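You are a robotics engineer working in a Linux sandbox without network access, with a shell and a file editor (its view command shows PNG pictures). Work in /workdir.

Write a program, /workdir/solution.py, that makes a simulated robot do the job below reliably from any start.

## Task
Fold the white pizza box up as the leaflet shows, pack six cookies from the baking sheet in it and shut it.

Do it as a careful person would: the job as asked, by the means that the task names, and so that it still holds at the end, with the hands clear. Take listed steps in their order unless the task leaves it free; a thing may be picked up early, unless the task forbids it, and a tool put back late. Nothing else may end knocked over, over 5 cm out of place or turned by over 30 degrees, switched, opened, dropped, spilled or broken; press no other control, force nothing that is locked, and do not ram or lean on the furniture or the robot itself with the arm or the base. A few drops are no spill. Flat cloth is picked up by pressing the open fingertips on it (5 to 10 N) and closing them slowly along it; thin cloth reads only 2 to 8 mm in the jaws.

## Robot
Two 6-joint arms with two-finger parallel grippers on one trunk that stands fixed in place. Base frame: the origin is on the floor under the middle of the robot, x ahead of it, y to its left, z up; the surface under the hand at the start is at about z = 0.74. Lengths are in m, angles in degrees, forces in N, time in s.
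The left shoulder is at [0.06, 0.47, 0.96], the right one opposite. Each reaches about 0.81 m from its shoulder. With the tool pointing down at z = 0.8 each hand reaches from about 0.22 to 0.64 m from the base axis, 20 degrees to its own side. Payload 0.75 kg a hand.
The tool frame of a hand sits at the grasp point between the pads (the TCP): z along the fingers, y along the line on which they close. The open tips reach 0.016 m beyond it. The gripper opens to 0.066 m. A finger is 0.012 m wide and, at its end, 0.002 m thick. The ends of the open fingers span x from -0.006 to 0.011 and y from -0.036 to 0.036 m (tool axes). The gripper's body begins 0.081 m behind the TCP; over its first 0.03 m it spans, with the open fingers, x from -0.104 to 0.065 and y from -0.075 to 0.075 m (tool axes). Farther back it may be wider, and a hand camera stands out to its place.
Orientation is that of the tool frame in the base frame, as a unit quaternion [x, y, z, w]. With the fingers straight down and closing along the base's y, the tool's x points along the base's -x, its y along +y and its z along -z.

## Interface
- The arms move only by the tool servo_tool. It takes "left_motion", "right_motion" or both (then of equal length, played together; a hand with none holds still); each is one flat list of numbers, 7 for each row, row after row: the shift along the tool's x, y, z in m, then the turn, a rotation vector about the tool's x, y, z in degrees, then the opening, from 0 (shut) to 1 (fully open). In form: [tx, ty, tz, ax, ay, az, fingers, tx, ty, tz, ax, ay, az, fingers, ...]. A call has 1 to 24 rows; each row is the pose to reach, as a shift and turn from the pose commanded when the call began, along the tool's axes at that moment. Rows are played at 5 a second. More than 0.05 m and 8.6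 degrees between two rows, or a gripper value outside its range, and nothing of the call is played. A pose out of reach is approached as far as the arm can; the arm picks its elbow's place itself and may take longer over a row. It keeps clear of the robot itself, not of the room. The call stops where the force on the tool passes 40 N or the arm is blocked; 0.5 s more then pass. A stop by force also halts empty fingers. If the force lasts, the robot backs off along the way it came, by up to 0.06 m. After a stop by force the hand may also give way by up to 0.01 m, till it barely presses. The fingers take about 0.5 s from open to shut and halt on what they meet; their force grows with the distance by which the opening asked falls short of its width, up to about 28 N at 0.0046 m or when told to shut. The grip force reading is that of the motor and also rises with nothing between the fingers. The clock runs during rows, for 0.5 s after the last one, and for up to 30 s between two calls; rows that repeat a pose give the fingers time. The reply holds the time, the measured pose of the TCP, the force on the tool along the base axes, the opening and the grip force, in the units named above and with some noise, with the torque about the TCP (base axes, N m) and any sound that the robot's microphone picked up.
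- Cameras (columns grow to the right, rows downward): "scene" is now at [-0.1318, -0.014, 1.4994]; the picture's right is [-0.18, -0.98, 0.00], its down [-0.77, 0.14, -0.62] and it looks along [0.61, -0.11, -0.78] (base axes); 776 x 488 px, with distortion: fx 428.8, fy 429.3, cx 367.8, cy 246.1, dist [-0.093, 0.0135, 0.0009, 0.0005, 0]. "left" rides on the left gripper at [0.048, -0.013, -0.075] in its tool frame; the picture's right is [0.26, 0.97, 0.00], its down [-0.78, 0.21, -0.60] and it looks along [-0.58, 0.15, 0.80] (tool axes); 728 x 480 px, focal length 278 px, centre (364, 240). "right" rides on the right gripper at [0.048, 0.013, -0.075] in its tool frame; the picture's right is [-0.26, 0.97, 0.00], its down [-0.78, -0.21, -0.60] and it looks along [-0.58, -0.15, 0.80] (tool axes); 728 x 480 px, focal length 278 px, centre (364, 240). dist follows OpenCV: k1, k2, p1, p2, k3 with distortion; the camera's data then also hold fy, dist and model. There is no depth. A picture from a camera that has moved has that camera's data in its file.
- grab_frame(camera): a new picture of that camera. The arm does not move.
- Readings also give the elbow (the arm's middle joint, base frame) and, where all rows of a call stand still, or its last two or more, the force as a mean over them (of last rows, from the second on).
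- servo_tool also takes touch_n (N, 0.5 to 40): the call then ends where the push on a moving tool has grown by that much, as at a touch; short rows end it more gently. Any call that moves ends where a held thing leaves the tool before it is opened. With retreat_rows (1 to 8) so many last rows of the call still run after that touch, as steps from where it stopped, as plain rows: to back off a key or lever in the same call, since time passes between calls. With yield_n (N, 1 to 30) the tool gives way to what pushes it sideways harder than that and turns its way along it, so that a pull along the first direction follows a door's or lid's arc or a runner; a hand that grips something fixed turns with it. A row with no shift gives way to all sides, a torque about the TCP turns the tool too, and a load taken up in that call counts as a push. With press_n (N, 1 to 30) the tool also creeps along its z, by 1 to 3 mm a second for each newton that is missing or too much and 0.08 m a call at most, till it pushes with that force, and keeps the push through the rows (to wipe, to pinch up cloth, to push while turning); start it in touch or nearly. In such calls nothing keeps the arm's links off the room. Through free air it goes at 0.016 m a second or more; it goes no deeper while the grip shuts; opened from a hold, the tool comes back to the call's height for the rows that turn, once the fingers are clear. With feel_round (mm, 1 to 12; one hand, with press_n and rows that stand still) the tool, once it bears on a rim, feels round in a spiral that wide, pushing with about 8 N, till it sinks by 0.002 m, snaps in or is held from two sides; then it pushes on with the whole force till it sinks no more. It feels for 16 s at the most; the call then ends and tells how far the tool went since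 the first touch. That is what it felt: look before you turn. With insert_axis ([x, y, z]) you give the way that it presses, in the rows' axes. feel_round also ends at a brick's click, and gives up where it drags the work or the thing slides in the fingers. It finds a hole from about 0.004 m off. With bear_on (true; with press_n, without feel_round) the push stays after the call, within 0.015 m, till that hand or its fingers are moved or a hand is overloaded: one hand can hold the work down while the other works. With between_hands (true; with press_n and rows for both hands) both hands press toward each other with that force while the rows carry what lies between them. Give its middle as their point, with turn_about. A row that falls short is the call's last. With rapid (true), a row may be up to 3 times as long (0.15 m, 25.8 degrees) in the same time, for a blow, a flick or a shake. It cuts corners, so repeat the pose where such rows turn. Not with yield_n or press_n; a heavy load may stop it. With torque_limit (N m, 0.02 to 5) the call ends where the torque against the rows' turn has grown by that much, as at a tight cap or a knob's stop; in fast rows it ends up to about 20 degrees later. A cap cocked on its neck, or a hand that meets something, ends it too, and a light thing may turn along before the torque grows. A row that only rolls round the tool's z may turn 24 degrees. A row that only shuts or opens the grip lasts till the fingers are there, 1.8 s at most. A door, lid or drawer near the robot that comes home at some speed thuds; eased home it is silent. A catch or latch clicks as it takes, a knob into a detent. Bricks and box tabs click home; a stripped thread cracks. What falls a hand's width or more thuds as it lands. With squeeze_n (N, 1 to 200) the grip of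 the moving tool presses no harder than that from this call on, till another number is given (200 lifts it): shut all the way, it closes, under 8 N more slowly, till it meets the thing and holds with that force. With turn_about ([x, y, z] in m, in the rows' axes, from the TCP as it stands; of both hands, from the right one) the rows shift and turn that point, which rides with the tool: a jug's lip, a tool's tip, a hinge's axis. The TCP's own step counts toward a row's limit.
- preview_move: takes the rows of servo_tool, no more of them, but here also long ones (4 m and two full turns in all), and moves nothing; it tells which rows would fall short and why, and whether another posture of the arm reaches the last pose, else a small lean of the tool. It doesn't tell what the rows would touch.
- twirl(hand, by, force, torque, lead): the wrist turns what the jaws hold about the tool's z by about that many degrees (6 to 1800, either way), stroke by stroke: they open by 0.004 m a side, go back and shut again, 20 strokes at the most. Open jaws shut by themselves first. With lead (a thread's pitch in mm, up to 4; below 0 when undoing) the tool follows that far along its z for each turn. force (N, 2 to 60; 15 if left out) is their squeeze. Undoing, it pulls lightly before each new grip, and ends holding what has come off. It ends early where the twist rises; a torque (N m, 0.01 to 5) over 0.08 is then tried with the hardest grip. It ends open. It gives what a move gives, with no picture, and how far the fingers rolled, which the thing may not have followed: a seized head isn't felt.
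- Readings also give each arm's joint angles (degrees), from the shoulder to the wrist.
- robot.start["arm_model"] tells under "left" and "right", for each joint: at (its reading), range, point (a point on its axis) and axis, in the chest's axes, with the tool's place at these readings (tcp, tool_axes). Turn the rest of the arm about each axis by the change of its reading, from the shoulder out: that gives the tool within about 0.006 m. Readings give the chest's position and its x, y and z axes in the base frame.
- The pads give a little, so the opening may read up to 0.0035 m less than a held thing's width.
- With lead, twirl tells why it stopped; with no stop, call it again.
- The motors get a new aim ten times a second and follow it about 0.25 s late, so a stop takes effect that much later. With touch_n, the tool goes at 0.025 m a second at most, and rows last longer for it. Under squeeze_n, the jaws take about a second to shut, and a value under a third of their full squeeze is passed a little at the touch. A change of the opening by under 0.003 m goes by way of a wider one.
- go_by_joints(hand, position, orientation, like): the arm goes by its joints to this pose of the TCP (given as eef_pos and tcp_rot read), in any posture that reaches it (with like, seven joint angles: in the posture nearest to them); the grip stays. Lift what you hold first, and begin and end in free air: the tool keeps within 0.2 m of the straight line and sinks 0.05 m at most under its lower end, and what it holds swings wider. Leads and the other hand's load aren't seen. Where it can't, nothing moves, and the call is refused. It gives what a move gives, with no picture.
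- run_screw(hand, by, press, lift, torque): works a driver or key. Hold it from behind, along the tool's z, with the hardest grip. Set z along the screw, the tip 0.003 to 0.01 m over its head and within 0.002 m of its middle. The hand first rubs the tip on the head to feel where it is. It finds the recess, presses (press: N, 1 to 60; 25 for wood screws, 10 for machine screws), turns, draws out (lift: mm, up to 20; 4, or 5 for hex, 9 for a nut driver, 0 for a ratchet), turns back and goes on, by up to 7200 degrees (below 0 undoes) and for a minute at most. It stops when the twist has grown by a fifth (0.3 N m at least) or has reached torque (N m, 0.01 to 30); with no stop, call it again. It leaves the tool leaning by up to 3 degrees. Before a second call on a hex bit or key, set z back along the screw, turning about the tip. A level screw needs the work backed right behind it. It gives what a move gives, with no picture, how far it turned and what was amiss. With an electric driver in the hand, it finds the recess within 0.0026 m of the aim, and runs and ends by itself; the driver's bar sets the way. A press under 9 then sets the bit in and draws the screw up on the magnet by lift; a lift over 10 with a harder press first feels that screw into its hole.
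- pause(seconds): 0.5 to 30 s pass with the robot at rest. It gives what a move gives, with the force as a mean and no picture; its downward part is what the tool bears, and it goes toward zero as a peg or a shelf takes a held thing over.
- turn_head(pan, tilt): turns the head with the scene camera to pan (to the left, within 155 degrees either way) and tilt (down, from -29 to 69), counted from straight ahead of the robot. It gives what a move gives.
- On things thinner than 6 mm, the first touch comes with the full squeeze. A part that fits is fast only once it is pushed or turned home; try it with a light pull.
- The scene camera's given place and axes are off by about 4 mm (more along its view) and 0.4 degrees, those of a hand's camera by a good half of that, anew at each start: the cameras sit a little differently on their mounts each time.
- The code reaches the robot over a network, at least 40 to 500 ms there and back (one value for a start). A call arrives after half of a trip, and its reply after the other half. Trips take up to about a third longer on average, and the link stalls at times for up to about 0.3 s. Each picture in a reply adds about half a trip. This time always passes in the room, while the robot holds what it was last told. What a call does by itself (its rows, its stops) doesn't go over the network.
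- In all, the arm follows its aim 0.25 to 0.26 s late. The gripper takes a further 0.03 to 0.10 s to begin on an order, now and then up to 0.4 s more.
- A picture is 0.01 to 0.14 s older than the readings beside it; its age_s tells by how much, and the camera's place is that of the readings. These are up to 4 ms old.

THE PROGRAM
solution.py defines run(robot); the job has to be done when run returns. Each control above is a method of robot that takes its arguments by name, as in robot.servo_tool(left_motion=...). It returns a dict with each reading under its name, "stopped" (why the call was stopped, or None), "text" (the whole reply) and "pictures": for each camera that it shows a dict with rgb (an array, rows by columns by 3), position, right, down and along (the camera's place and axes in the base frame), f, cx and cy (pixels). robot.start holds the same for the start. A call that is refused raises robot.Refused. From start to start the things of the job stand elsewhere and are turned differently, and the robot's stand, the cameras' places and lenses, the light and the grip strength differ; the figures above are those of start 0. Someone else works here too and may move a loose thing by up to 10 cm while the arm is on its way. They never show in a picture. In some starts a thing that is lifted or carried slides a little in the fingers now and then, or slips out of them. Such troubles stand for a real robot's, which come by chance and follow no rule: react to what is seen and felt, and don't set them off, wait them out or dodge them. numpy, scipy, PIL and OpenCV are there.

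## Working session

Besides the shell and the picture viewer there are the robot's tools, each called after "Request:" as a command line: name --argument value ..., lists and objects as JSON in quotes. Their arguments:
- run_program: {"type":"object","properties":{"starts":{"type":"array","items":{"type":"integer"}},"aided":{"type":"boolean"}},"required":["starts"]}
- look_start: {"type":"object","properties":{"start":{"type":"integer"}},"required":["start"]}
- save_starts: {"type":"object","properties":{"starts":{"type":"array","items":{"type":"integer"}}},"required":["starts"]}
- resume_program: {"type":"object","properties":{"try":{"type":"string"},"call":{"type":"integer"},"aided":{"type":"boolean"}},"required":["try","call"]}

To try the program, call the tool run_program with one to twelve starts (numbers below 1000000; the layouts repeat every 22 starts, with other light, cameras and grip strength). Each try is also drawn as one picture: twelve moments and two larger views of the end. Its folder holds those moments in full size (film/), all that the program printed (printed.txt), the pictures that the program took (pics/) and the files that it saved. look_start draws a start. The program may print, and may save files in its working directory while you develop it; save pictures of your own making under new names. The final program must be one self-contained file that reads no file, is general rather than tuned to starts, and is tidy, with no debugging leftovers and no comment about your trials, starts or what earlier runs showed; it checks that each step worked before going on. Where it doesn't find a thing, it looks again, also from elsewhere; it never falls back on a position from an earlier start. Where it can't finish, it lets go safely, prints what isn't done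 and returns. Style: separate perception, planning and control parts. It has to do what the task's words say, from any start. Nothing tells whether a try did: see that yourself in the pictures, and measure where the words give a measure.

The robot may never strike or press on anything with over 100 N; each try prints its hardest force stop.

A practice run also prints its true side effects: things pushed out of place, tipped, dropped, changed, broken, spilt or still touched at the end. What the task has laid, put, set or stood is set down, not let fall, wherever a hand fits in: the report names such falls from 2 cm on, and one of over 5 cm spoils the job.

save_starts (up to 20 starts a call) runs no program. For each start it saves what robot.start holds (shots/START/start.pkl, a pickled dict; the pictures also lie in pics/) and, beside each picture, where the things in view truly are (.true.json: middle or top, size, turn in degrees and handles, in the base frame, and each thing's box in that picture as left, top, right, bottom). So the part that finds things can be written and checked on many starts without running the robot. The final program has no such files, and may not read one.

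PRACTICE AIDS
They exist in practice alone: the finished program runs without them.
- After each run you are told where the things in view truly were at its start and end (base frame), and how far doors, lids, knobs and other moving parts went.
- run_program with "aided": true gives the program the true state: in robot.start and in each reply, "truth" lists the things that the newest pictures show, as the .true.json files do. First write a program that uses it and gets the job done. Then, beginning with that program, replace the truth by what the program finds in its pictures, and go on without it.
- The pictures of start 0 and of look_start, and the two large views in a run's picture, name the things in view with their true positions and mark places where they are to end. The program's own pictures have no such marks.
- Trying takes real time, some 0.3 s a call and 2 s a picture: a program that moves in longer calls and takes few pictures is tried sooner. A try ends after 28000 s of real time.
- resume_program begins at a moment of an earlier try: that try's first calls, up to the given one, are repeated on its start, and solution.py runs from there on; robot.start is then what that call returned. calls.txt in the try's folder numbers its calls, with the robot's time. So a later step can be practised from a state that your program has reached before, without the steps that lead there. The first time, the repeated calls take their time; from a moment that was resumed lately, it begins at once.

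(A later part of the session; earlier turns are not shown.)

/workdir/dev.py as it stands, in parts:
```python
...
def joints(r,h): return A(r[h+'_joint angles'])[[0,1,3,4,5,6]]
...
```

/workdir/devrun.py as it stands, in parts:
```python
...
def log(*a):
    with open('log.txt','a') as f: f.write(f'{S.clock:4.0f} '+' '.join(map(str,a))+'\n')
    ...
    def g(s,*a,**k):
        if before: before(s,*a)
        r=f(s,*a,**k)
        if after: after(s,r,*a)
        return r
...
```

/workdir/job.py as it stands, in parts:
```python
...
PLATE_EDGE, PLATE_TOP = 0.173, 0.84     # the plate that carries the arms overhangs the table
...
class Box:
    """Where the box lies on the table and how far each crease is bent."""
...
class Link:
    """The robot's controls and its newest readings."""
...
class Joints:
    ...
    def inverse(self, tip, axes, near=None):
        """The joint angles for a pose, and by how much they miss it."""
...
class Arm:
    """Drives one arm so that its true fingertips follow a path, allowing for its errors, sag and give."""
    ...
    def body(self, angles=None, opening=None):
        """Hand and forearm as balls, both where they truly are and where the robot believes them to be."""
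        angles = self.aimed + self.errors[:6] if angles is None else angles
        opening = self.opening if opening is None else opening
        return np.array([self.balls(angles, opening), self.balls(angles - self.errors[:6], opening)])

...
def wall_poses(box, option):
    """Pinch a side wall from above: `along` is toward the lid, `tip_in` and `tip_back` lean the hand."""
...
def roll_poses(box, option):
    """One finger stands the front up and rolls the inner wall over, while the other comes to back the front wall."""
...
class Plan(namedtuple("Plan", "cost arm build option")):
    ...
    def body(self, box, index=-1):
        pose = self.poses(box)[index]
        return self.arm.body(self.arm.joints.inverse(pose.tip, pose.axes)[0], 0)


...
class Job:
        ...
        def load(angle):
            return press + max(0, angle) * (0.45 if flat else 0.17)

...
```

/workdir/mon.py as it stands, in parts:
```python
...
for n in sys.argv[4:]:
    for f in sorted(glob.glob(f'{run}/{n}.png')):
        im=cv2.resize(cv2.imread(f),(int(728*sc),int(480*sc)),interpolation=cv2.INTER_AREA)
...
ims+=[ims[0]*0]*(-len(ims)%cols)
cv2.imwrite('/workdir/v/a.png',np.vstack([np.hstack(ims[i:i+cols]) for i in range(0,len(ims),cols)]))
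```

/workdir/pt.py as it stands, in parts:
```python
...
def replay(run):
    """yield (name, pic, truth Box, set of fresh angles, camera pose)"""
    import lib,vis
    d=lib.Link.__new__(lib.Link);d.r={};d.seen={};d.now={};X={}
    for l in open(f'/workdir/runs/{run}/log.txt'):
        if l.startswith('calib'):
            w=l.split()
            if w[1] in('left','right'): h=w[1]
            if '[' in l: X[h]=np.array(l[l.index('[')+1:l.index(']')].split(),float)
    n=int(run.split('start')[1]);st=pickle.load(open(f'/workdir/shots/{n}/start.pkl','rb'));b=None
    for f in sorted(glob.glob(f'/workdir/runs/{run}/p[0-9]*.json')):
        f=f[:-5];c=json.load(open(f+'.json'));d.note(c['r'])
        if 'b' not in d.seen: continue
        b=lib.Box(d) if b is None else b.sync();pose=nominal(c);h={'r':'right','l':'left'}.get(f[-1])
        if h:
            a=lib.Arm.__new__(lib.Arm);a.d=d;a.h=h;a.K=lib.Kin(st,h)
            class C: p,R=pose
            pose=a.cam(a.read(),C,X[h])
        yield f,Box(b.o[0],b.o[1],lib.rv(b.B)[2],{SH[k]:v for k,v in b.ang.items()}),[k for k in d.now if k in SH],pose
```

```bash
cd /workdir && ./lg2 058_start12 1789 2050 | sed -E 's/ (rbe|lbe|rfe|lfe|ls|llw|wt|iw)=[0-9]+\/[0-9]+//g'; cat > mon2.py <<'EOF'
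import sys,cv2,numpy as np,glob
# mon2.py RUN COLS SCALE crop(x,y,w,h|-) names
run=sorted(glob.glob('/workdir/runs/'+sys.argv[1]))[-1];cols=int(sys.argv[2]);sc=float(sys.argv[3]);ims=[]
crop=None if sys.argv[4]=='-' else list(map(int,sys.argv[4].split(',')))
for n in sys.argv[5:]:
    fs=glob.glob(f'{run}/p{int(n):04d}?.jpg') if n.isdigit() else sorted(glob.glob(f'{run}/{n}'))
    for f in fs:
        im=cv2.imread(f);W,H=(crop[2:] if crop else (728,480))
        if crop and f[-5]=='s': im=im[crop[1]:crop[1]+H,crop[0]:crop[0]+W]
        im=cv2.resize(im,(int(W*sc),int(H*sc)),interpolation=cv2.INTER_AREA if im.shape[1]>W*sc else cv2.INTER_CUBIC)
        cv2.putText(im,f.split('/')[-1][:-4],(4,16),0,0.55,(0,255,255),2);ims.append(im)
ims+=[ims[0]*0]*(-len(ims)%cols)
cv2.imwrite('/workdir/v/a.png',np.vstack([np.hstack(ims[i:i+cols]) for i in range(0,len(ims),cols)]))
EOF
python3 mon2.py 058_start12 4 1.5 210,110,290,220 859 862 864 866 868 870 873 876 879 882 885 888 891 894 897 900
```

```text
== /workdir/runs/058_start12
1789 #868 r [-42 32 128] e [-8 4 6] F [8 9 10] w0 (484,-118,174) l=42 lf=62 llw=72
1789 > tuck_lid
1792 #870 l [1 -160 135] e [2 2 3] F [-8 4 -0] w0 (485,-115,175) bw=91 l=41 lf=62 llw=72 rlw=79
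1798 #873 l [47 -97 219] e [1 -0 -2] F [-6 6 -0] w41 (485,-115,175) bw=91 l=41 lf=62 llw=72 rlw=78
1803 #876 l [46 -87 145] e [-0 -1 5] F [-7 6 -0] w41 (485,-114,175) bw=91 l=42 lf=63 llw=72 rlw=78
1806 #879 r [-33 90 144] e [4 -5 -7] F [-6 -1 -2] w0 (485,-114,175) bw=77 l=29 lf=63 llw=72 rlw=78
1809 #882 r [38 138 42] e [4 -0 2] F [-1 0 1] w60 (482,-113,173) bw=58 l=24 rlw=78
1812 #885 r [35 118 21] e [0 0 -3] F [4 3 2] w60 (485,-107,172) bw=66 l=24 rlw=78
1814 #888 r [33 119 24] e [-1 -1 -0] F [-5 -1 -4] w60 (485,-105,172) bw=65 l=23 rlw=78
1818 #891 l [48 -74 115] e [-2 0 -3] F [-0 1 2] w41 (485,-105,172) bw=65 l=23
1822 #894 l [49 -53 84] e [-0 -0 -2] F [3 -5 1] w41 (485,-104,172) bw=65
1824 #897 l [50 -54 72] e [1 0 -1] F [1 -1 2] w41 (485,-104,172) bw=65
1827 #900 l [51 -55 64] e [1 1 1] F [-0 2 2] w41 (485,-104,172) bw=65
1830 #903 l [48 -72 64] e [-1 -2 1] F [-7 6 -3] w41 (485,-104,172) bw=65 l=23
1834 #906 l [50 -74 56] e [0 4 8] F [0 1 8] w40 (485,-103,172) bw=64 l=23
1837 #909 l [48 -70 54] e [-1 7 15] F [7 -4 19] w40 (485,-103,172) bw=64 l=23
1861 #913 l [44 -72 112] e [-3 -9 -22] F [-1 1 -3] w41 (485,-96,172) bw=62 l=23
1864 #916 r [34 158 104] e [2 -0 1] F [-1 -0 -3] w60 (485,-96,172) bw=56 l=23 rlw=78
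1874 look#920 m0.57 (484,-94,172)[-1 2 -0] bw=40 l=23/20 lf=90/62 BAD
1874 > anchor
1874 plan anchor l (35,0,0) c2
1886 look#924l m0.64 (484,-95,172)[-1 1 -0]
1894 > sweep_lid
1897 #929 r [-36 273 184] e [1 -0 1] F [1 -0 1] w16 (485,-97,172) l=20 lf=62 llw=72
1902 #931 r [-37 144 186] e [1 0 -1] F [5 3 -0] w0 (485,-97,172) l=24 lf=62 llw=72
1904 #933 r [-40 64 163] e [-2 1 1] F [6 4 1] w0 (485,-97,172) l=31 lf=62 llw=72 rlw=78
1908 #935 r [-39 32 127] e [-4 3 6] F [7 9 8] w0 (489,-96,173) l=41 lf=62 llw=72
1908 > tuck_lid
1910 #937 l [-0 -165 132] e [-2 -1 -0] F [-8 4 -1] w0 (490,-95,173) bw=91 l=41 lf=62 llw=72
1916 #940 l [49 -95 219] e [0 0 -0] F [-8 5 1] w46 (490,-94,173) bw=91 l=41 lf=62 llw=72 rlw=78
1920 #943 l [48 -85 145] e [-2 -0 7] F [-5 3 1] w45 (491,-94,173) bw=91 l=41 lf=85 llw=72 rlw=78
1923 #946 r [-31 90 147] e [4 -3 -4] F [-7 -3 -2] w0 (490,-94,174) bw=76 l=29 lf=63 llw=72 rlw=78
1929 #949 r [42 137 36] e [3 -1 -4] F [1 0 2] w60 (491,-92,173) bw=58 l=24 rlw=78
1931 #952 r [38 120 24] e [-1 -0 -0] F [4 1 2] w60 (494,-84,172) bw=64 l=24 rlw=78
1935 #955 l [56 -75 110] e [2 -2 -6] F [1 -1 2] w46 (495,-84,172) bw=64 l=24
1939 #958 l [53 -49 85] e [-1 2 0] F [0 -1 1] w46 (495,-84,172) bw=64 l=24
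1942 #961 l [58 -52 71] e [4 -0 -3] F [-0 1 1] w46 (495,-84,172) bw=64 l=24
1945 #964 l [55 -54 65] e [1 -0 1] F [3 -3 2] w46 (495,-84,172) bw=64 l=24
1948 #967 l [51 -67 66] e [-3 1 2] F [-7 6 -1] w46 (495,-84,172) bw=64 l=24
1952 #970 l [54 -74 58] e [0 3 9] F [2 -3 15] w45 (495,-84,172) bw=65 l=24
1955 #973 l [51 -68 52] e [-2 8 12] F [7 -4 15] w45 (495,-83,172) bw=64 l=24
1979 #977 l [50 -72 109] e [1 -10 -23] F [-1 1 -2] w46 (494,-76,172) bw=62 l=24
1982 #980 r [36 158 108] e [-1 -0 4] F [-3 -3 -2] w60 (494,-76,172) bw=56 l=24 rlw=77
1992 look#984 m0.56 (493,-74,172)[-1 2 -0] bw=40 l=23/20 lf=90/63 BAD
1992 > anchor
1992 plan anchor l (35,0,0) c2
2004 look#988l m0.63 (493,-76,172)[-1 0 -0]
2011 > sweep_lid
2015 #993 r [-38 272 185] e [-0 -2 1] F [1 0 2] w18 (494,-76,172) l=20 lf=63 llw=72
2019 #995 r [-35 147 187] e [3 3 -0] F [4 2 0] w0 (494,-76,172) l=24 lf=63 llw=72
2022 #997 r [-40 65 164] e [-2 -0 3] F [5 3 1] w0 (494,-76,172) l=31 lf=63 llw=72 rlw=77
2026 #999 r [-40 32 127] e [-6 2 5] F [8 9 9] w0 (498,-76,173) l=41 lf=63 llw=72
2026 > tuck_lid
2028 #1001 l [-6 -165 136] e [-5 -2 3] F [-9 3 -1] w0 (499,-75,174) bw=91 l=41 lf=63 llw=72 rlw=77
2034 #1004 l [51 -92 217] e [3 2 -0] F [-9 6 2] w50 (500,-74,174) bw=91 l=41 lf=63 llw=72 rlw=77
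2038 #1007 l [48 -84 145] e [-1 -1 8] F [-5 4 2] w50 (500,-74,174) bw=91 l=41 lf=97 llw=72 rlw=77
2041 #1010 r [-29 90 144] e [6 -3 -7] F [-6 -2 -2] w0 (500,-74,174) bw=76 l=29 lf=63 llw=72 rlw=77
2046 #1013 r [42 139 42] e [-2 1 2] F [-1 1 2] w60 (501,-72,174) bw=57 l=24 rlw=77
2049 #1016 r [42 131 26] e [-3 1 2] F [4 6 9] w60 (508,-55,173) bw=54 l=31 rlw=77
```

View /workdir/v/a.png

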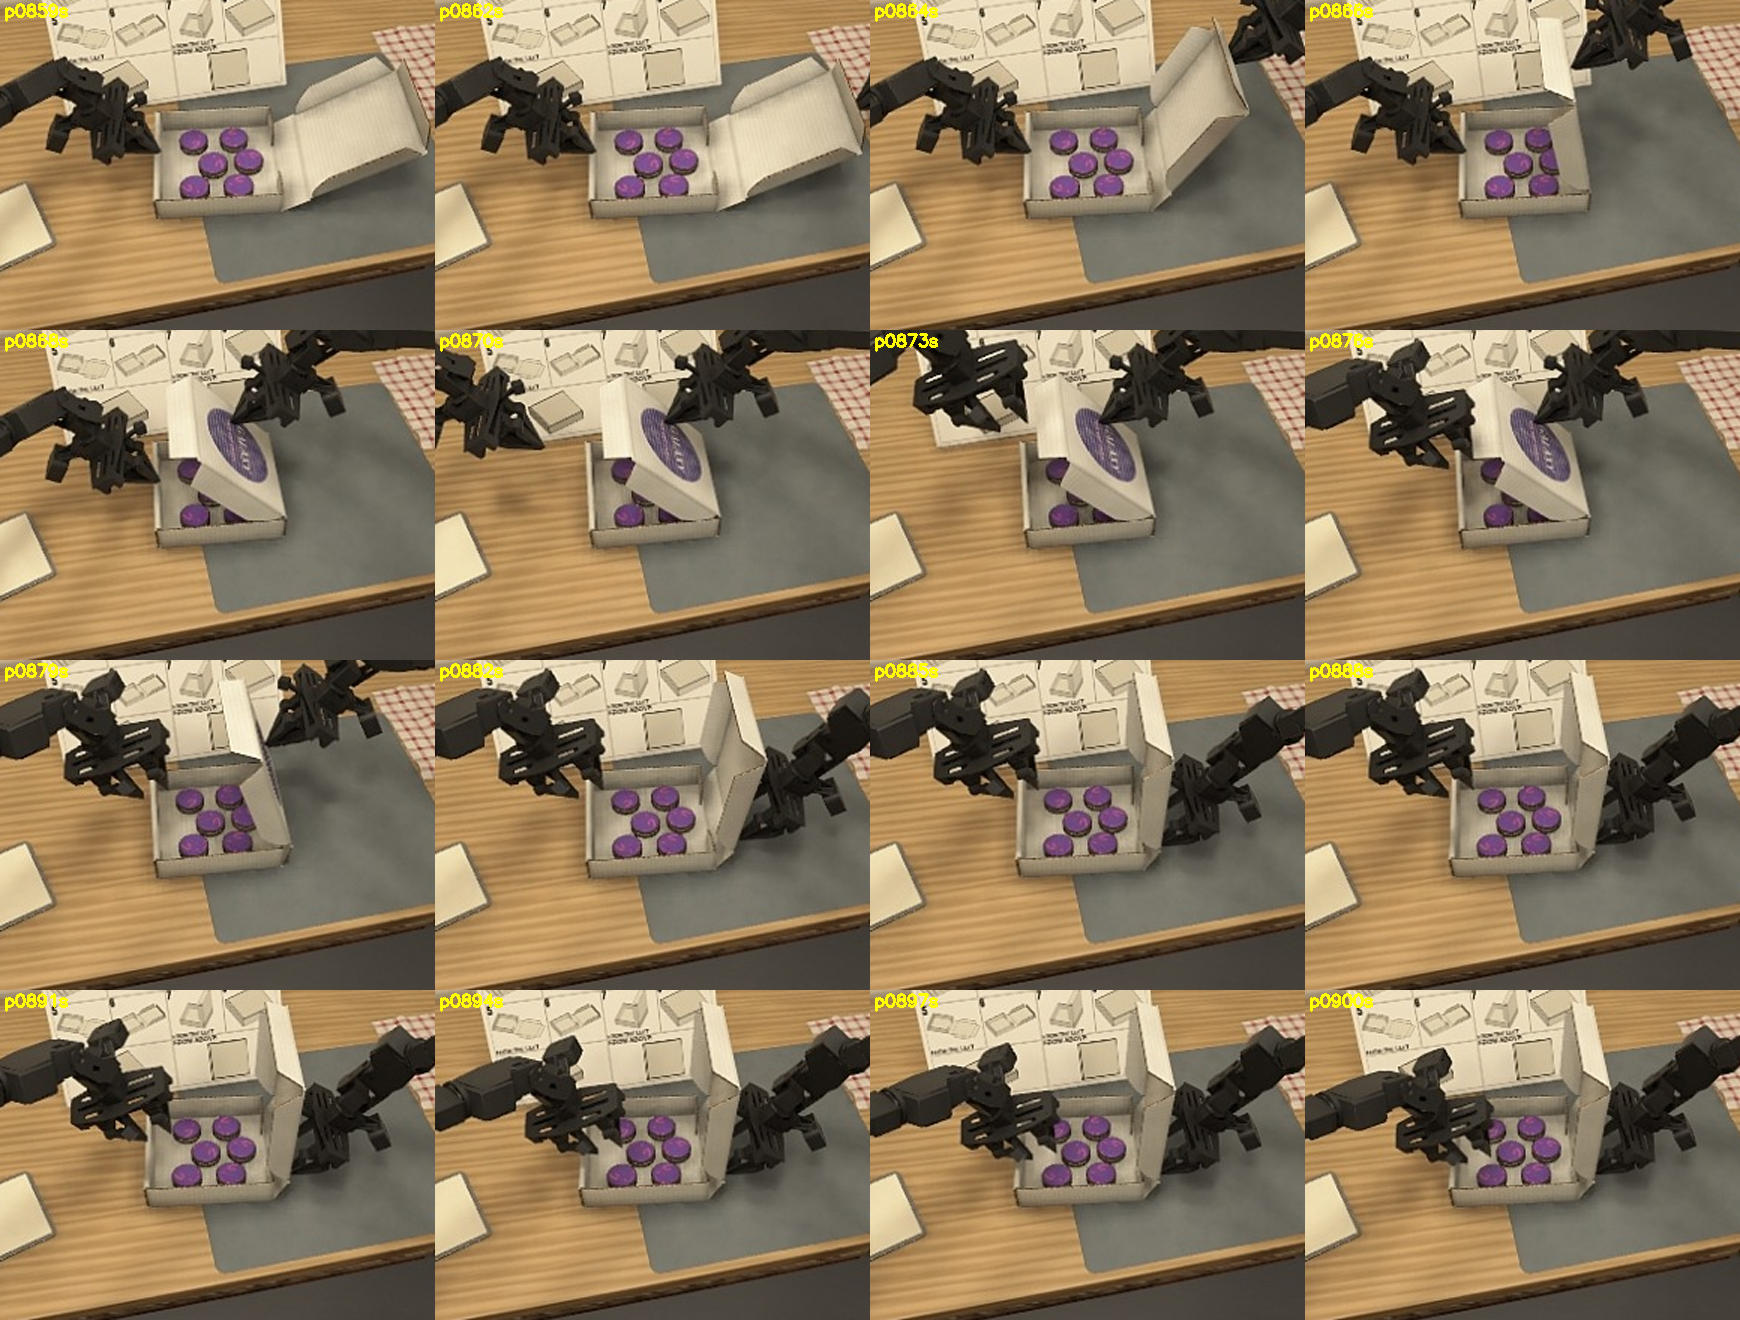

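```bash
cd /workdir && python3 - <<'EOF'
import cv2,numpy as np
r='runs/058_start12/'
def c(n,x,y,w,h): return cv2.resize(cv2.imread(r+n)[y:y+h,x:x+w],(728,480),interpolation=cv2.INTER_CUBIC)
cv2.imwrite('v/a.png',np.vstack([np.hstack([c('p0866s.jpg',290,150,182,120),c('p0868s.jpg',290,150,182,120)]),np.hstack([cv2.imread(r+'p0871l.jpg'),cv2.imread(r+'p0877l.jpg')])]))
EOF
```

```text
(no output)
```

View /workdir/v/a.png

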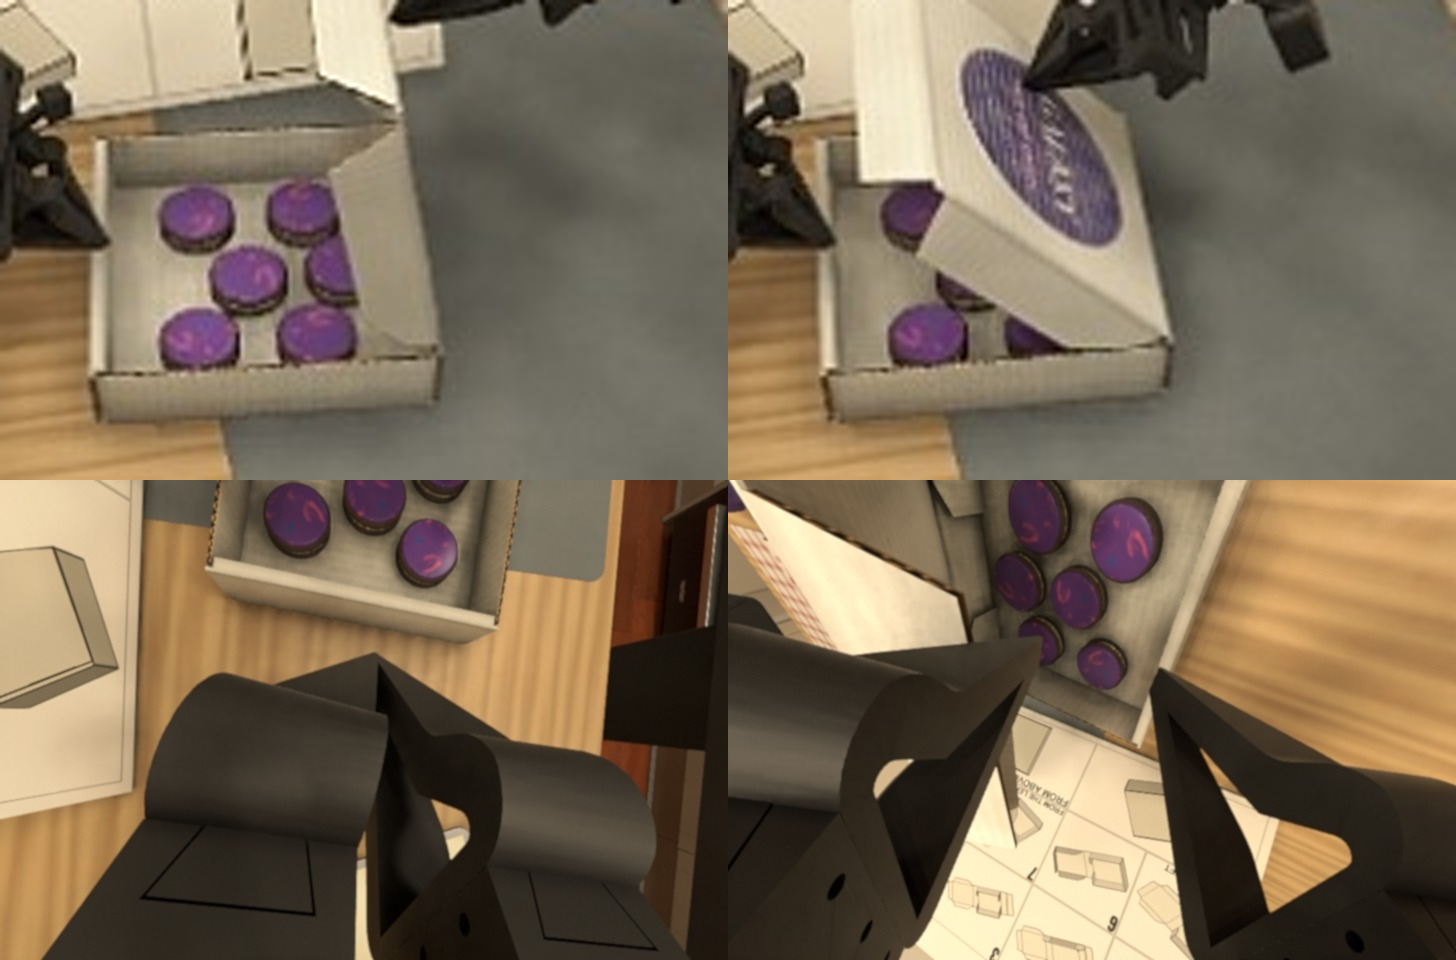

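```bash
cd /workdir && ./lg2 058_start4 60 1000 | sed -E 's/ (rbe|lbe|rfe|lfe|ls|llw)=[0-9]+\/[0-9]+ / /g' | grep -v 'shut r\|plan both\|plan lever\|plan overb\|plan ear'
```

```text
== /workdir/runs/058_start4
 70 look#36 m0.88 (375,-118,179)[-6 1 -0]
 80 look#40 m0.88 (374,-116,179)[-7 3 -0] BAD
 80 ## touching down with the left hand
 80 plan lean l ((0,-128,1.5),0,180) c1
 84 look#44l m0.83 (377,-118,179)[-4 1 -0]
 88 tap l -0.0 [-6 7 20]
 90 ## right side up
 102 look#51r m0.85 (374,-116,179)[-7 3 -0]
 108 look#56r m0.85 (408,-110,179)[-5 2 0]
 113 look#59r m0.86 (407,-110,179)[-6 2 0]
 128 look#69r m0.83 (411,-108,179)[-6 3 -0] rs=6/5
 142 look#78r m0.75 (416,-106,178)[-6 3 0] rs=21/21
 157 look#87r m0.73 (420,-105,178)[-6 2 -0] rs=32/32
 173 look#97r m0.71 (421,-105,178)[-5 2 -0] rs=62/61
 177 look#100r m0.72 (421,-103,178)[-5 4 -0]
 213 look#109r m0.73 (419,-102,178)[-6 3 -0] rs=80/79
 213 ## left side up
 218 look#112r m0.75 (419,-102,178)[-6 3 -0]
 226 look#118r m0.74 (364,-99,170)[-5 2 0]
 230 look#121r m0.76 (364,-98,170)[-5 3 0]
 246 look#132r m0.77 (372,-97,170)[-5 2 -0] ls=4/5
 262 look#142r m0.74 (367,-97,170)[-6 3 -0] ls=20/22
 276 look#151r m0.74 (365,-96,170)[-6 4 -0] ls=34/34
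 292 look#161r m0.73 (370,-97,170)[-5 2 -0] ls=68/65
 297 look#164r m0.73 (371,-96,170)[-4 3 -0]
 333 look#173r m0.71 (376,-99,170)[-5 2 -0] ls=82/80
 333 ## left back ear in
 333 plan lean l ((0,-150,1.5),0,180) c1
 342 look#177l m0.73 (378,-101,170)[-3 -0 -0]
 346 STOP row 2 (left hand): the force on the tool passed its limit at 40 N 
 346 !! left back ear in: row 2 (left hand): the force on the tool passed its limit at 40 N 
 354 look#184 m0.71 (376,-100,170)[-5 2 -0] lbe=-1
 354 plan lean l ((0,-150,1.5),0,180) c1
 358 look#187l m0.72 (378,-102,170)[-3 0 -0]
 365 look#192r m0.72 (376,-99,170)[-5 3 -0]
 389 look#202r m0.73 (377,-100,170)[-6 2 0] lbe=83/85
 389 ## right back ear in
 400 look#207r m0.74 (377,-99,170)[-5 3 0]
 408 look#214r m0.74 (394,-99,179)[-5 2 0]
 408 plan lean l ((0,-150,1.5),0,180) c1
 417 look#218l m0.73 (395,-101,179)[-4 0 0]
 425 look#223r m0.72 (393,-98,179)[-6 3 0]
 448 look#232r m0.73 (394,-99,179)[-5 2 0] rbe=85/88
 448 ## left front ear in
 460 look#237r m0.75 (394,-99,179)[-5 2 0]
 469 look#243r m0.73 (330,-38,180)[-5 3 0] rbe=83/88
 478 look#247l m0.71 (331,-43,180)[-4 -2 -0]
 484 shut l 2.2
 502 look#257l m0.76 (337,-50,184)[-3 -0 0] lfe=78/78
 502 ## right front ear in
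 512 look#261r m0.76 (335,-48,184)[-5 2 0]
 520 look#267r m0.77 (392,-79,179)[-5 3 0]
 524 look#270r m0.67 (390,-79,179)[-7 3 0]
 549 look#280r m0.73 (382,-85,177)[-6 2 -0] ls=85/80
 549 ## front wall and locking it
 549 > scoop_front
 549 plan wall r (rs,0.06,1,3,0) c1
 554 look#283r m0.78 (382,-85,177)[-6 2 0]
 576 look#296l m0.62 (389,-89,176)[-2 -1 -0] fw=46/43 rbe=79/88
 576 > roll_front
 576 plan wall r (rs,0.055,1,-3,25) c2
 583 look#300r m0.72 (384,-86,176)[-7 2 -0] lbe=78/85 BAD
 590 look#305 m0.79 (392,-85,176)[-5 3 -0]
 590 plan roll l (0,0.05,1,0) c1
 595 look#308l m0.64 (396,-89,176)[-1 -1 -0]
 618 shut l 16.7
 626 shut l 8.2
 629 look#331r m0.75 (390,-87,176)[-6 0 0] wt=92/70 iw=91/110
 629 plan lock r (-0.07,30,15,1) c15
 633 look#334r m0.75 (402,-78,178)[-5 2 -0] wt=91/70 iw=90/110
 633 !! front wall and locking it: the box has been moved
 651 look#343 m0.71 (394,-80,177)[-6 2 0] fw=53 wt=51 iw=60
 651 > roll_front
 651 plan wall r (rs,0.055,1,-3,25) c2
 656 look#346r m0.70 (394,-81,177)[-6 1 0]
 663 look#351 m0.71 (394,-80,177)[-6 2 0]
 663 plan roll l (0,0.05,1,0) c1
 667 look#354l m0.66 (397,-83,177)[-3 -1 0] rbe=82/88
 678 STOP row 3 (left hand): the force on the tool passed its limit at 51 N 
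 678 !! front wall and locking it: row 3 (left hand): the force on the tool passed its limit at 51 N 
 693 look#368 m0.74 (399,-79,176)[-6 2 0] fw=45 wt=50 iw=58
 693 > roll_front
 693 plan wall r (rs,0.055,1,-3,25) c2
 698 look#371r m0.71 (399,-79,176)[-6 2 0] iw=59/65
 705 look#376 m0.75 (398,-79,176)[-7 2 -0] iw=57/65
 705 plan roll l (0,0.05,1,0) c1
 709 look#379l m0.69 (401,-81,176)[-4 -0 -0] wt=47/42 iw=57/65 lfe=87/94
 720 STOP row 4 (left hand): the force on the tool passed its limit at 42 N 
 720 !! front wall and locking it: row 4 (left hand): the force on the tool passed its limit at 42 N 
 736 look#393 m0.73 (404,-76,175)[-5 2 -0] fw=39 wt=48 iw=58
 742 look#396r m0.74 (404,-75,175)[-5 3 -0] wt=48/39 iw=59/65
 749 look#402r m0.72 (382,-91,180)[-6 3 0] wt=47/38 iw=60/65
 749 > roll_front
 749 plan wall r (rs,0.055,1,-3,25) c2
 753 look#405r m0.70 (382,-93,180)[-6 1 0]
 759 look#410 m0.74 (381,-91,180)[-7 3 0] iw=59/65
 759 plan roll l (0,0.05,1,0) c1
 764 look#413l m0.71 (385,-94,180)[-3 0 0] wt=45/38 iw=59/65 rbe=82/88
 776 STOP row 2 (left hand): the force on the tool passed its limit at 52 N 
 776 !! front wall and locking it: row 2 (left hand): the force on the tool passed its limit at 52 N 
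 792 look#428 m0.74 (387,-89,179)[-6 3 0] fw=52 wt=38 iw=47
 792 > roll_front
 792 plan wall r (rs,0.055,1,-3,25) c2
 797 look#431r m0.73 (386,-89,179)[-7 3 0] iw=50/65 rbe=83/88
 804 look#436 m0.75 (387,-89,179)[-6 2 0] iw=51/65 rbe=83/88
 804 plan roll l (0,0.05,1,0) c1
 810 look#439l m0.69 (390,-92,179)[-3 -1 0] wt=36/23 iw=50/65 BAD
 829 shut l 42.7
 837 shut l 42.9
 840 look#461r m0.71 (382,-93,178)[-7 0 -0]t1 fw=91/68 wt=91/16 iw=89/98 BAD
 840 plan lock r (-0.07,30,15,1) c1
 844 look#464r m0.74 (380,-91,178)[-6 3 -0]
 858 look#475l m0.50 (403,-100,173)[20 -2 -4]t10 fw=96/54 wt=41/24 iw=49/95 rs=92/87 ls=81/87 lbe=81/85 BAD E
 858 > roll_front
 858 plan wall r (rs,0.055,1,-3,25) c2
 869 look#479r m0.24 (490,-61,204)[156 -411 50]t40 fw=53/38 wt=24/15 iw=95/85 rs=89/79 BAD ERR the box does not look as e
 869 !! front wall and locking it: the box has been moved
 877 look#484 m0.11 (216,417,142)[-117 67 -12]t40 fw=88/38 wt=73/15 iw=77/85 BAD ERR the box does not look as expected
 890 look#487l m0.47 (316,391,189)[2 13 0]t2 bw=2/-2 BAD ERR the box does not look as expected
 890 !! front wall and locking it: the box has been moved
 899 look#492 m0.58 (315,391,190)[1 13 1]t2 fw=39/47 wt=40/21 iw=50/64 BAD ERR the front cannot be seen
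 910 look#495l m0.51 (313,389,190)[-1 11 1]t2 BAD
 917 shut l 1.9
 922 look#502l m0.49 (320,267,179)[3 3 -0]t1 fw=39/47 lbe=57/53 ERR the box does not look as expected
 922 > roll_front
 922 plan wall r (rs,0.03,-1,-3,20) c203
 922 !! front wall and locking it: out of reach
 930 look#507 m0.58 (323,268,178)[6 4 -1]t1 fw=30/47 wt=36/21 iw=45/64 lfe=78/88 BAD
 930 !! Not done: front wall and locking it.
 930 end cpu 104 calls 507
```

```bash
cd /workdir && ./lg2 058_start21 60 1000 | grep -v 'shut r\|plan both\|plan lever\|plan overb\|plan ear' | awk '$1>520 || /=/'; grep -h SHORT runs/058_start21/log.txt | head -2; ./lg2 058_start0 60 1000 | grep '=\|!!\|##' | cut -c1-80
```

```text
== /workdir/runs/058_start21
 111 look#65r m0.87 (382,-198,148)[4 2 -0] ls=5/6
 126 look#75r m0.86 (377,-196,148)[3 3 -0] ls=20/21
 141 look#85r m0.84 (380,-197,148)[3 3 1] ls=43/42
 155 look#95r m0.82 (381,-198,148)[4 2 1] ls=71/69
 192 look#107r m0.80 (379,-199,148)[4 2 1] ls=81/79
 211 look#121r m0.81 (380,-199,147)[4 3 0] rs=6/6
 225 look#131r m0.79 (383,-200,147)[4 3 -0] rs=22/22
 238 look#140r m0.77 (386,-203,147)[4 3 1] rs=32/32
 253 look#150r m0.75 (387,-203,146)[5 2 0] rs=62/62
 292 look#162r m0.70 (389,-201,146)[4 3 1] rs=79/79
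 329 look#181r m0.69 (391,-202,146)[4 3 0] lbe=83/86
 390 look#212r m0.77 (378,-203,179)[3 3 -0] rbe=86/88
 425 look#227r m0.75 (383,-214,183)[3 2 -0] lfe=78/78
 454 look#240r m0.77 (372,-221,179)[2 1 -0] rfe=77/78 ls=84/80
 479 look#256l m0.77 (377,-216,179)[2 2 0] fw=44/44
 524 look#279l m0.68 (375,-199,179)[-0 7 0]
 531 SHORT left hand out of reach, approached as far as the arm can: row 1 (row 1: the arm would meet the robot's body; short by 0
 531 !! front wall and locking it: the left arm fell short
 548 look#291 m0.75 (379,-207,179)[2 3 -0] fw=49 wt=4 iw=6
 548 > roll_front
 548 plan wall r (rs,0.055,-1,-3,25) c1
 556 look#294r m0.76 (379,-207,179)[2 3 -0]
 563 look#299 m0.75 (378,-208,178)[2 3 0]
 563 plan roll l (8,0.02,-1,-42) c2
 568 look#302l m0.69 (376,-207,178)[-0 4 0] iw=6/0
 576 SHORT left hand out of reach, approached as far as the arm can: row 2 (row 2: the arm would meet the robot's body; short by 0
 576 !! front wall and locking it: the left arm fell short
 593 look#314 m0.75 (380,-213,179)[2 2 -0] fw=51 wt=6 iw=9
 593 > roll_front
 593 plan wall r (rs,0.055,-1,-3,25) c1
 602 look#317r m0.76 (380,-213,179)[2 2 -0]
 608 look#322 m0.76 (379,-211,178)[3 3 0] ls=82/78
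 608 plan roll l (4,0.05,-1,-30) c11
 613 look#325l m0.66 (377,-208,178)[0 6 0] wt=6/13 iw=8/0
 620 SHORT left hand out of reach, approached as far as the arm can: row 3 (row 3: the arm would meet the robot's body; short by 0
 620 !! front wall and locking it: the left arm fell short
 638 look#337 m0.75 (382,-216,179)[3 2 -0] fw=52 wt=9 iw=11
 646 look#340r m0.76 (382,-215,179)[3 3 0] wt=7/17 iw=10/1
 654 look#347r m0.77 (379,-203,179)[3 3 -0] wt=7/17 iw=9/1
 654 > roll_front
 654 plan wall r (rs,0.055,-1,-3,25) c1
 664 look#351r m0.75 (379,-204,179)[3 2 -0]
 670 look#356 m0.76 (379,-204,178)[3 3 0]
 670 plan roll l (8,0.02,-1,-42) c2
 676 look#359l m0.71 (375,-203,179)[-1 4 1] wt=9/17 iw=9/1
 687 SHORT left hand out of reach, approached as far as the arm can: row 1 (row 1: the arm would meet the robot's body; short by 0
 687 !! front wall and locking it: the left arm fell short
 689 SHORT left hand out of reach, approached as far as the arm can: row 1 (row 1: the arm would meet the robot's body; short by 0
 690 SHORT left hand out of reach, approached as far as the arm can: row 1 (row 1: the arm would meet the robot's body; short by 0
 706 look#375 m0.75 (380,-208,177)[3 3 -1] fw=51 wt=7 iw=10
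 706 > roll_front
 706 plan wall r (rs,0.055,-1,-3,25) c1
 714 look#378r m0.76 (380,-208,177)[3 3 -1] ls=83/79
 720 look#383 m0.76 (380,-209,177)[3 2 0]
 720 plan roll l (8,0.02,-1,-42) c2
 726 look#386l m0.70 (376,-208,177)[-1 3 0] wt=6/12 iw=9/1
 738 STOP row 4 (left hand): the held thing left the tool
 738 !! front wall and locking it: row 4 (left hand): the held thing left the tool
 741 SHORT left hand out of reach, approached as far as the arm can: row 1 (row 1: the arm would meet the robot's body; short by 0
 757 look#402 m0.76 (384,-209,176)[2 3 -0] fw=51 wt=2 iw=3
 757 > roll_front
 757 plan wall r (rs,0.055,-1,-3,25) c2
 765 look#405r m0.76 (384,-209,176)[2 3 -0]
 771 look#410 m0.76 (384,-210,176)[3 2 -0]
 771 plan roll l (8,0.02,-1,-42) c2
 778 look#414l m0.66 (382,-207,176)[1 5 -0]
 787 SHORT left hand out of reach, approached as far as the arm can: row 3 (row 3: the arm would meet the robot's body; short by 0
 787 !! front wall and locking it: the left arm fell short
 790 SHORT left hand out of reach, approached as far as the arm can: row 1 (row 1: the arm would meet the robot's body; short by 0
 806 look#428 m0.70 (384,-212,176)[3 3 -0] fw=54 wt=19 iw=25
 806 > roll_front
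 806 plan wall r (rs,0.055,-1,-3,25) c1
 815 look#431r m0.71 (384,-212,176)[3 3 -0]
 822 look#436 m0.70 (384,-211,175)[2 3 0]
 822 plan roll l (8,0.02,-1,-42) c2
 828 look#439l m0.66 (381,-211,175)[-0 3 0] wt=20/34 iw=25/13
 838 STOP row 4 (left hand): the force on the tool passed its limit at 40 N 
 838 !! front wall and locking it: row 4 (left hand): the force on the tool passed its limit at 40 N 
 857 look#454 m0.72 (385,-211,176)[2 3 1] fw=54 wt=21 iw=28
 857 > roll_front
 857 plan wall r (rs,0.055,-1,-3,25) c2
 866 look#457r m0.72 (385,-212,175)[2 2 0]
 872 look#462 m0.70 (385,-211,175)[3 2 0]
 872 plan roll l (8,0.02,-1,-42) c2
 878 look#465l m0.68 (382,-210,175)[-0 4 0] wt=22/38 iw=27/14
 888 STOP row 4 (left hand): the force on the tool passed its limit at 40 N 
 888 !! front wall and locking it: row 4 (left hand): the force on the tool passed its limit at 40 N 
 907 look#480 m0.72 (388,-212,176)[2 2 -0] fw=54 wt=23 iw=30
 907 !! Not done: front wall and locking it.
 907 end cpu 98 calls 480
 531 SHORT left hand out of reach, approached as far as the arm can: row 1 (row 1: the arm would meet the robot's body; short by 0.005 m and 1.0 degrees)
 576 SHORT left hand out of reach, approached as far as the arm can: row 2 (row 2: the arm would meet the robot's body; short by 0.007 m and 2.0 degrees)
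== /workdir/runs/058_start0
 88 ## touching down with the left hand
 98 ## right side up
 122 look#66r m0.87 (449,-222,199)[4 2 -0] rs=0/0
 138 look#77r m0.87 (455,-220,198)[4 2 0] rs=5/5
 152 look#86r m0.84 (462,-217,198)[5 3 1] rs=22/22
 167 look#96r m0.82 (468,-215,197)[4 3 -0] rs=43/43
 182 look#106r m0.78 (480,-211,196)[4 3 1] rs=71/71
 221 look#118r m0.79 (483,-213,195)[4 3 -0] rs=79/79
 221 ## left side up
 254 look#141r m0.80 (408,-223,178)[5 3 -0] ls=5/6
 270 look#151r m0.79 (401,-224,178)[5 3 1] ls=21/22
 285 look#161r m0.78 (399,-224,178)[5 3 -0] ls=42/41
 300 look#171r m0.76 (400,-225,178)[5 2 0] ls=71/68
 338 look#183r m0.76 (401,-226,178)[5 3 0] ls=81/79
 338 ## left back ear in
 377 look#202r m0.76 (403,-227,179)[5 2 -0] lbe=84/85
 377 ## right back ear in
 407 look#215r m0.78 (403,-227,179)[5 2 0] rbe=83/86
 407 ## left front ear in
 458 look#239r m0.77 (393,-241,186)[4 2 0] lfe=75/76
 483 look#251r m0.73 (445,-266,209)[4 2 0] lfe=75/75
 526 look#271r m0.74 (470,-300,202)[4 3 -0] lfe=75/76
 568 look#292r m0.71 (505,-289,204)[4 3 0] lfe=75/75
 612 look#313r m0.73 (498,-274,201)[4 3 1] lfe=75/76
 654 look#334r m0.75 (493,-271,197)[6 3 -0] lfe=75/76
 654 !! Not done: left front ear in.
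```

```bash
cd /workdir && grep -A1 ' tap ' runs/058_start21/log.txt; ./lg2 058_start21 479 531; grep -n "" runs/058_start21/calls.txt | sed -n 279,283p; cat > t24.py <<'EOF'
from pt import *
st=pickle.load(open('shots/21/start.pkl','rb'))
class Rb: start=st
L=Link(Rb);l,r=Arm(L,'left'),Arm(L,'right')
E=[np.array(x[x.index('[')+1:x.index(']')].split(),float) for x in open('runs/058_start21/log.txt') if re.match(r' *\d+     \[',x)]
r.errors,l.errors=E
b=Box(.376,-.207,178,{'front':49,'rim':4,'inner':6,'left side':80,'right side':80})
h=wall_poses(b,('right side',.055,-1,-3,25))[1];q=r.joints.inverse(*h[:2])[0];ob=r.body(q,0);print('right',q)
for p in roll_poses(b,(8,.02,-1,-42)):
    q=l.joints.inverse(*p[:2])[0];B=l.body(q,p.opening);g=np.linalg.norm(B[1][:,None,:3]-ob[1][:,:3],axis=2)-B[1][:,None,3]-ob[1][:,3];i=np.unravel_index(g.argmin(),g.shape)
    low=B[1][:,2]-B[1][:,3]<PLATE_TOP+.03;x=B[1][:,0]-B[1][:,3]
    print(q.round(),f'gap{g.min()*1e3:.0f}',list(map(int,i)),'plate',(x[low].min()*1e3).round(),'minx',x.argmin(),(B[1][x.argmin()]*1e3).round())
EOF
python3 t24.py; python3 mon2.py 058_start21 3 .7 - 279 302 359 299 film/*0[78]*
```

```text
  43  tap r 1.9 [-4 -2 25]
  43     [0.6 0.4 -0.6 -1.4 -0.4 -1.6 0.3 -0.8 -0.5 0.0 0.0 0.0] [3.1 0.9 0.1]
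--
  87  tap l -1.4 [3 -5 15]
  87     [-0.7 -0.7 1.7 1.9 -1.7 -0.9 -4.7 -1.8 0.0 0.3 0.0 0.1] [2.8 1.2 0.1]
== /workdir/runs/058_start21
 479 look#256l m0.77 (377,-216,179)[2 2 0] fw=44/44
 479 plan both_ends r (rs,0,1,0,0) c1
 495 look#260r m0.78 (377,-215,179)[2 3 0]
 500 shut r 2.3
 503 look#267r m0.77 (379,-203,179)[2 3 0]
 503 > roll_front
 503 plan wall r (rs,0.055,-1,-3,25) c1
 512 look#271r m0.76 (379,-204,179)[2 2 0]
 516 shut r 2.1
 518 look#276 m0.77 (376,-203,179)[1 3 0]
 518 plan roll l (8,0.02,-1,-42) c3
 524 look#279l m0.68 (375,-199,179)[-0 7 0]
 531 SHORT left hand out of reach, approached as far as the arm can: row 1 (row 1: the arm would meet the robot's body; short by 0
 531 !! front wall and locking it: the left arm fell short
279:279 524.3 s grab_frame
280:280 528.5 s servo_tool
281:281 530.1 s servo_tool
282:282 530.9 s servo_tool
283:283 532.0 s servo_tool
right [ 27.6   15.26 141.86  63.19  25.97  61.75]
[  68.   37.  103. -113.   27.    6.] gap199 [11, 12] plate 191.0 minx 23 [ 145.  257. 1163.   42.]
[  68.   39.  103. -116.   27.    8.] gap194 [11, 12] plate 191.0 minx 23 [ 147.  250. 1154.   42.]
[  69.   39.   98. -106.   26.   -2.] gap176 [11, 12] plate 190.0 minx 23 [ 143.  247. 1152.   42.]
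[ 70.  41.  90. -90.  27. -19.] gap153 [11, 12] plate 188.0 minx 23 [ 139.  240. 1145.   42.]
[ 72.  45.  81. -76.  30. -35.] gap124 [3, 12] plate 187.0 minx 23 [ 138.  225. 1126.   42.]
[ 72.  46.  81. -75.  30. -37.] gap114 [3, 12] plate 187.0 minx 23 [ 139.  223. 1123.   42.]
[ 72.  49.  75. -68.  33. -46.] gap99 [3, 12] plate 186.0 minx 23 [ 138.  213. 1107.   42.]
[ 73.  53.  70. -62.  36. -53.] gap90 [11, 12] plate 186.0 minx 23 [ 138.  205. 1091.   42.]
[ 73.  56.  65. -59.  39. -58.] gap80 [11, 12] plate 185.0 minx 23 [ 138.  198. 1076.   42.]
[ 74.  58.  62. -56.  42. -63.] gap75 [11, 12] plate 185.0 minx 23 [ 138.  194. 1066.   42.]
[ 74.  60.  59. -53.  45. -67.] gap70 [11, 12] plate 185.0 minx 23 [ 138.  191. 1057.   42.]
[ 74.  62.  54. -50.  49. -73.] gap65 [11, 12] plate 185.0 minx 23 [ 137.  187. 1046.   42.]
[ 74.  64.  49. -48.  54. -79.] gap61 [11, 12] plate 185.0 minx 23 [ 136.  183. 1035.   42.]
[ 75.  65.  47. -47.  56. -81.] gap60 [11, 12] plate 184.0 minx 23 [ 136.  182. 1028.   42.]
[ 74.  64.  49. -47.  56. -81.] gap63 [11, 12] plate 185.0 minx 23 [ 136.  183. 1033.   42.]
```

View /workdir/runs/058_start21/film.png

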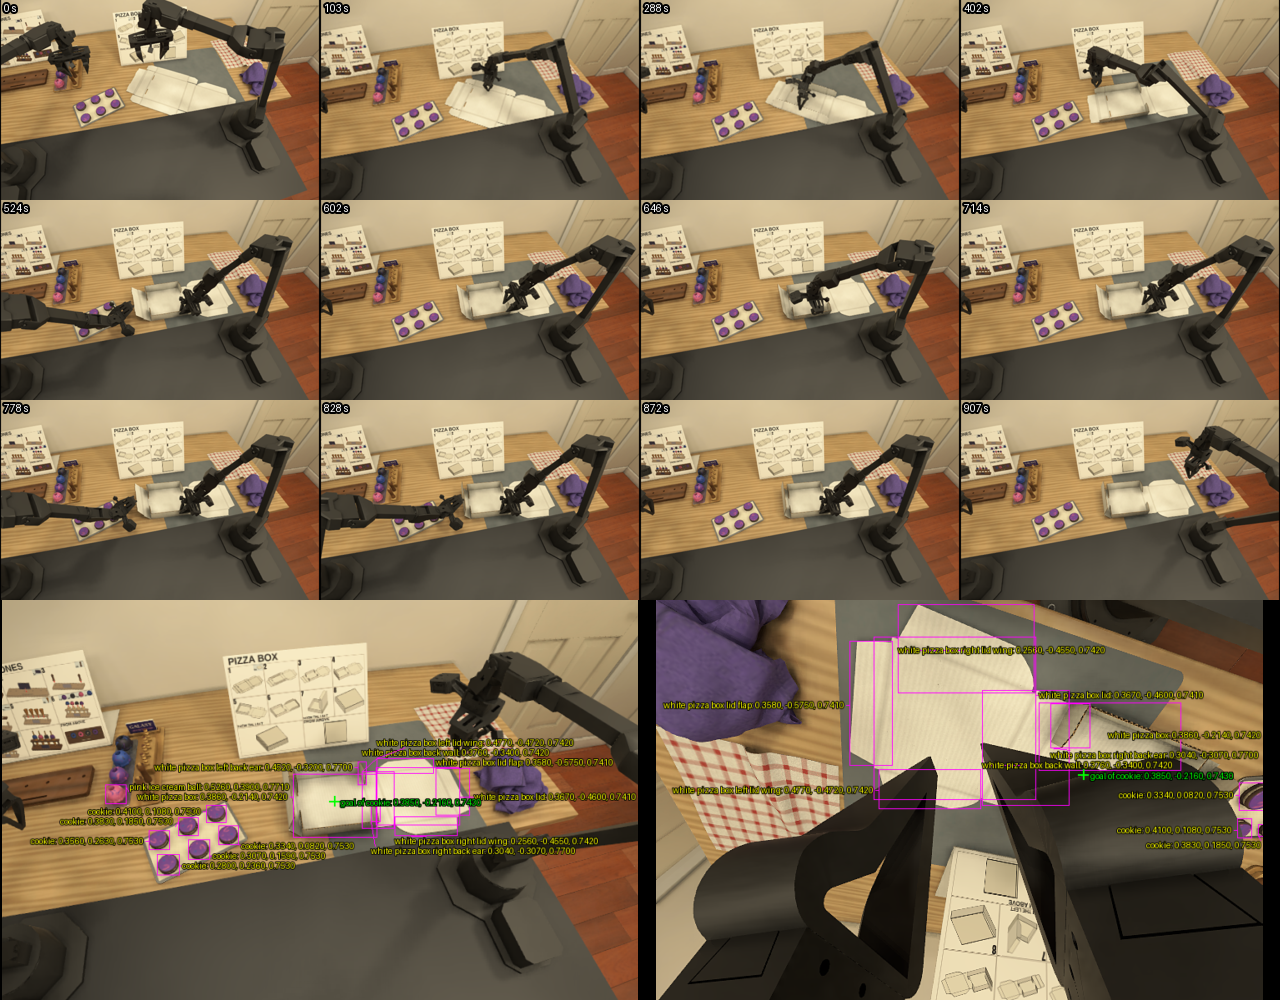

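```bash
cd /workdir && for s in 0 10 4 12 14 21; do echo $s $(stat -c %y runs/058_start$s/log.txt | cut -c12-19) $(tail -1 runs/058_start$s/log.txt) $(grep blank runs/058_start$s/log.txt); done; ls runs/058_start10/pics | head -20 | tr '\n' ' '; cat runs/058_start10/pics/*_left.json | head -c 900; echo; ls runs/058_start12/pics | wc -l; ls runs/058_start12/*.jpg | wc -l
```

```text
0 03:40:52 663 end cpu 57 calls 338 7 blank True (444,-227,199)[1 -4 -0] 6 1
10 03:38:46 496 end cpu 101 calls 309 8 blank True (418,-236,149)[5 11 0] 6 0
4 03:45:20 930 end cpu 104 calls 507 7 blank True (379,-122,178)[-2 -3 -1] 6 1
12 04:08:41 2233 end cpu 162 calls 1118 8 blank True (395,-92,182)[-4 4 -0] 6 2
14 03:35:08 367 end cpu 31 calls 227 7 blank True (364,-182,148)[-2 1 -1] 6 1
21 03:44:17 907 end cpu 98 calls 480 7 blank True (382,-200,147)[-0 1 0] 6 2
000_left.json 000_left.png 000_right.json 000_right.png 000_scene.json 000_scene.png 005_scene.json 005_scene.png 008_scene.json 008_scene.png 009_right.json 009_right.png 011_scene.json 011_scene.png 012_right.json 012_right.png 014_scene.json 014_scene.png 015_right.json 015_right.png {"position": [0.2845, 0.1079, 1.0693], "right": [-0.2516, 0.9677, 0.0158], "down": [0.7828, 0.1939, 0.5913], "along": [0.5691, 0.1611, -0.8063], "f": 278.4, "cx": 364.0, "cy": 240.0, "age_s": 0.071}{"position": [0.4327, -0.0605, 1.0263], "right": [-0.8954, 0.1869, -0.404], "down": [0.0737, 0.9573, 0.2796], "along": [0.4391, 0.2206, -0.871], "f": 278.4, "cx": 364.0, "cy": 240.0, "age_s": 0.091}{"position": [0.4139, -0.0705, 0.9575], "right": [-0.9327, 0.2853, -0.2205], "down": [0.1639, 0.8801, 0.4455], "along": [0.3211, 0.3794, -0.8677], "f": 278.4, "cx": 364.0, "cy": 240.0, "age_s": 0.071}{"position": [0.4518, -0.0955, 0.9683], "right": [-0.8502, -0.5261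, -0.0197], "down": [-0.5206, 0.8348, 0.1788], "along": [-0.0776, 0.1623, -0.9837], "f": 278.4, "cx": 364.0, "cy": 240.0, "age_s": 0.094}{"position": [0.3735, -0.0429, 0.9624], "right": [-0.3636, 0.9098, -0.2003], "down": [0.6824, 0.4066,
794
394
```

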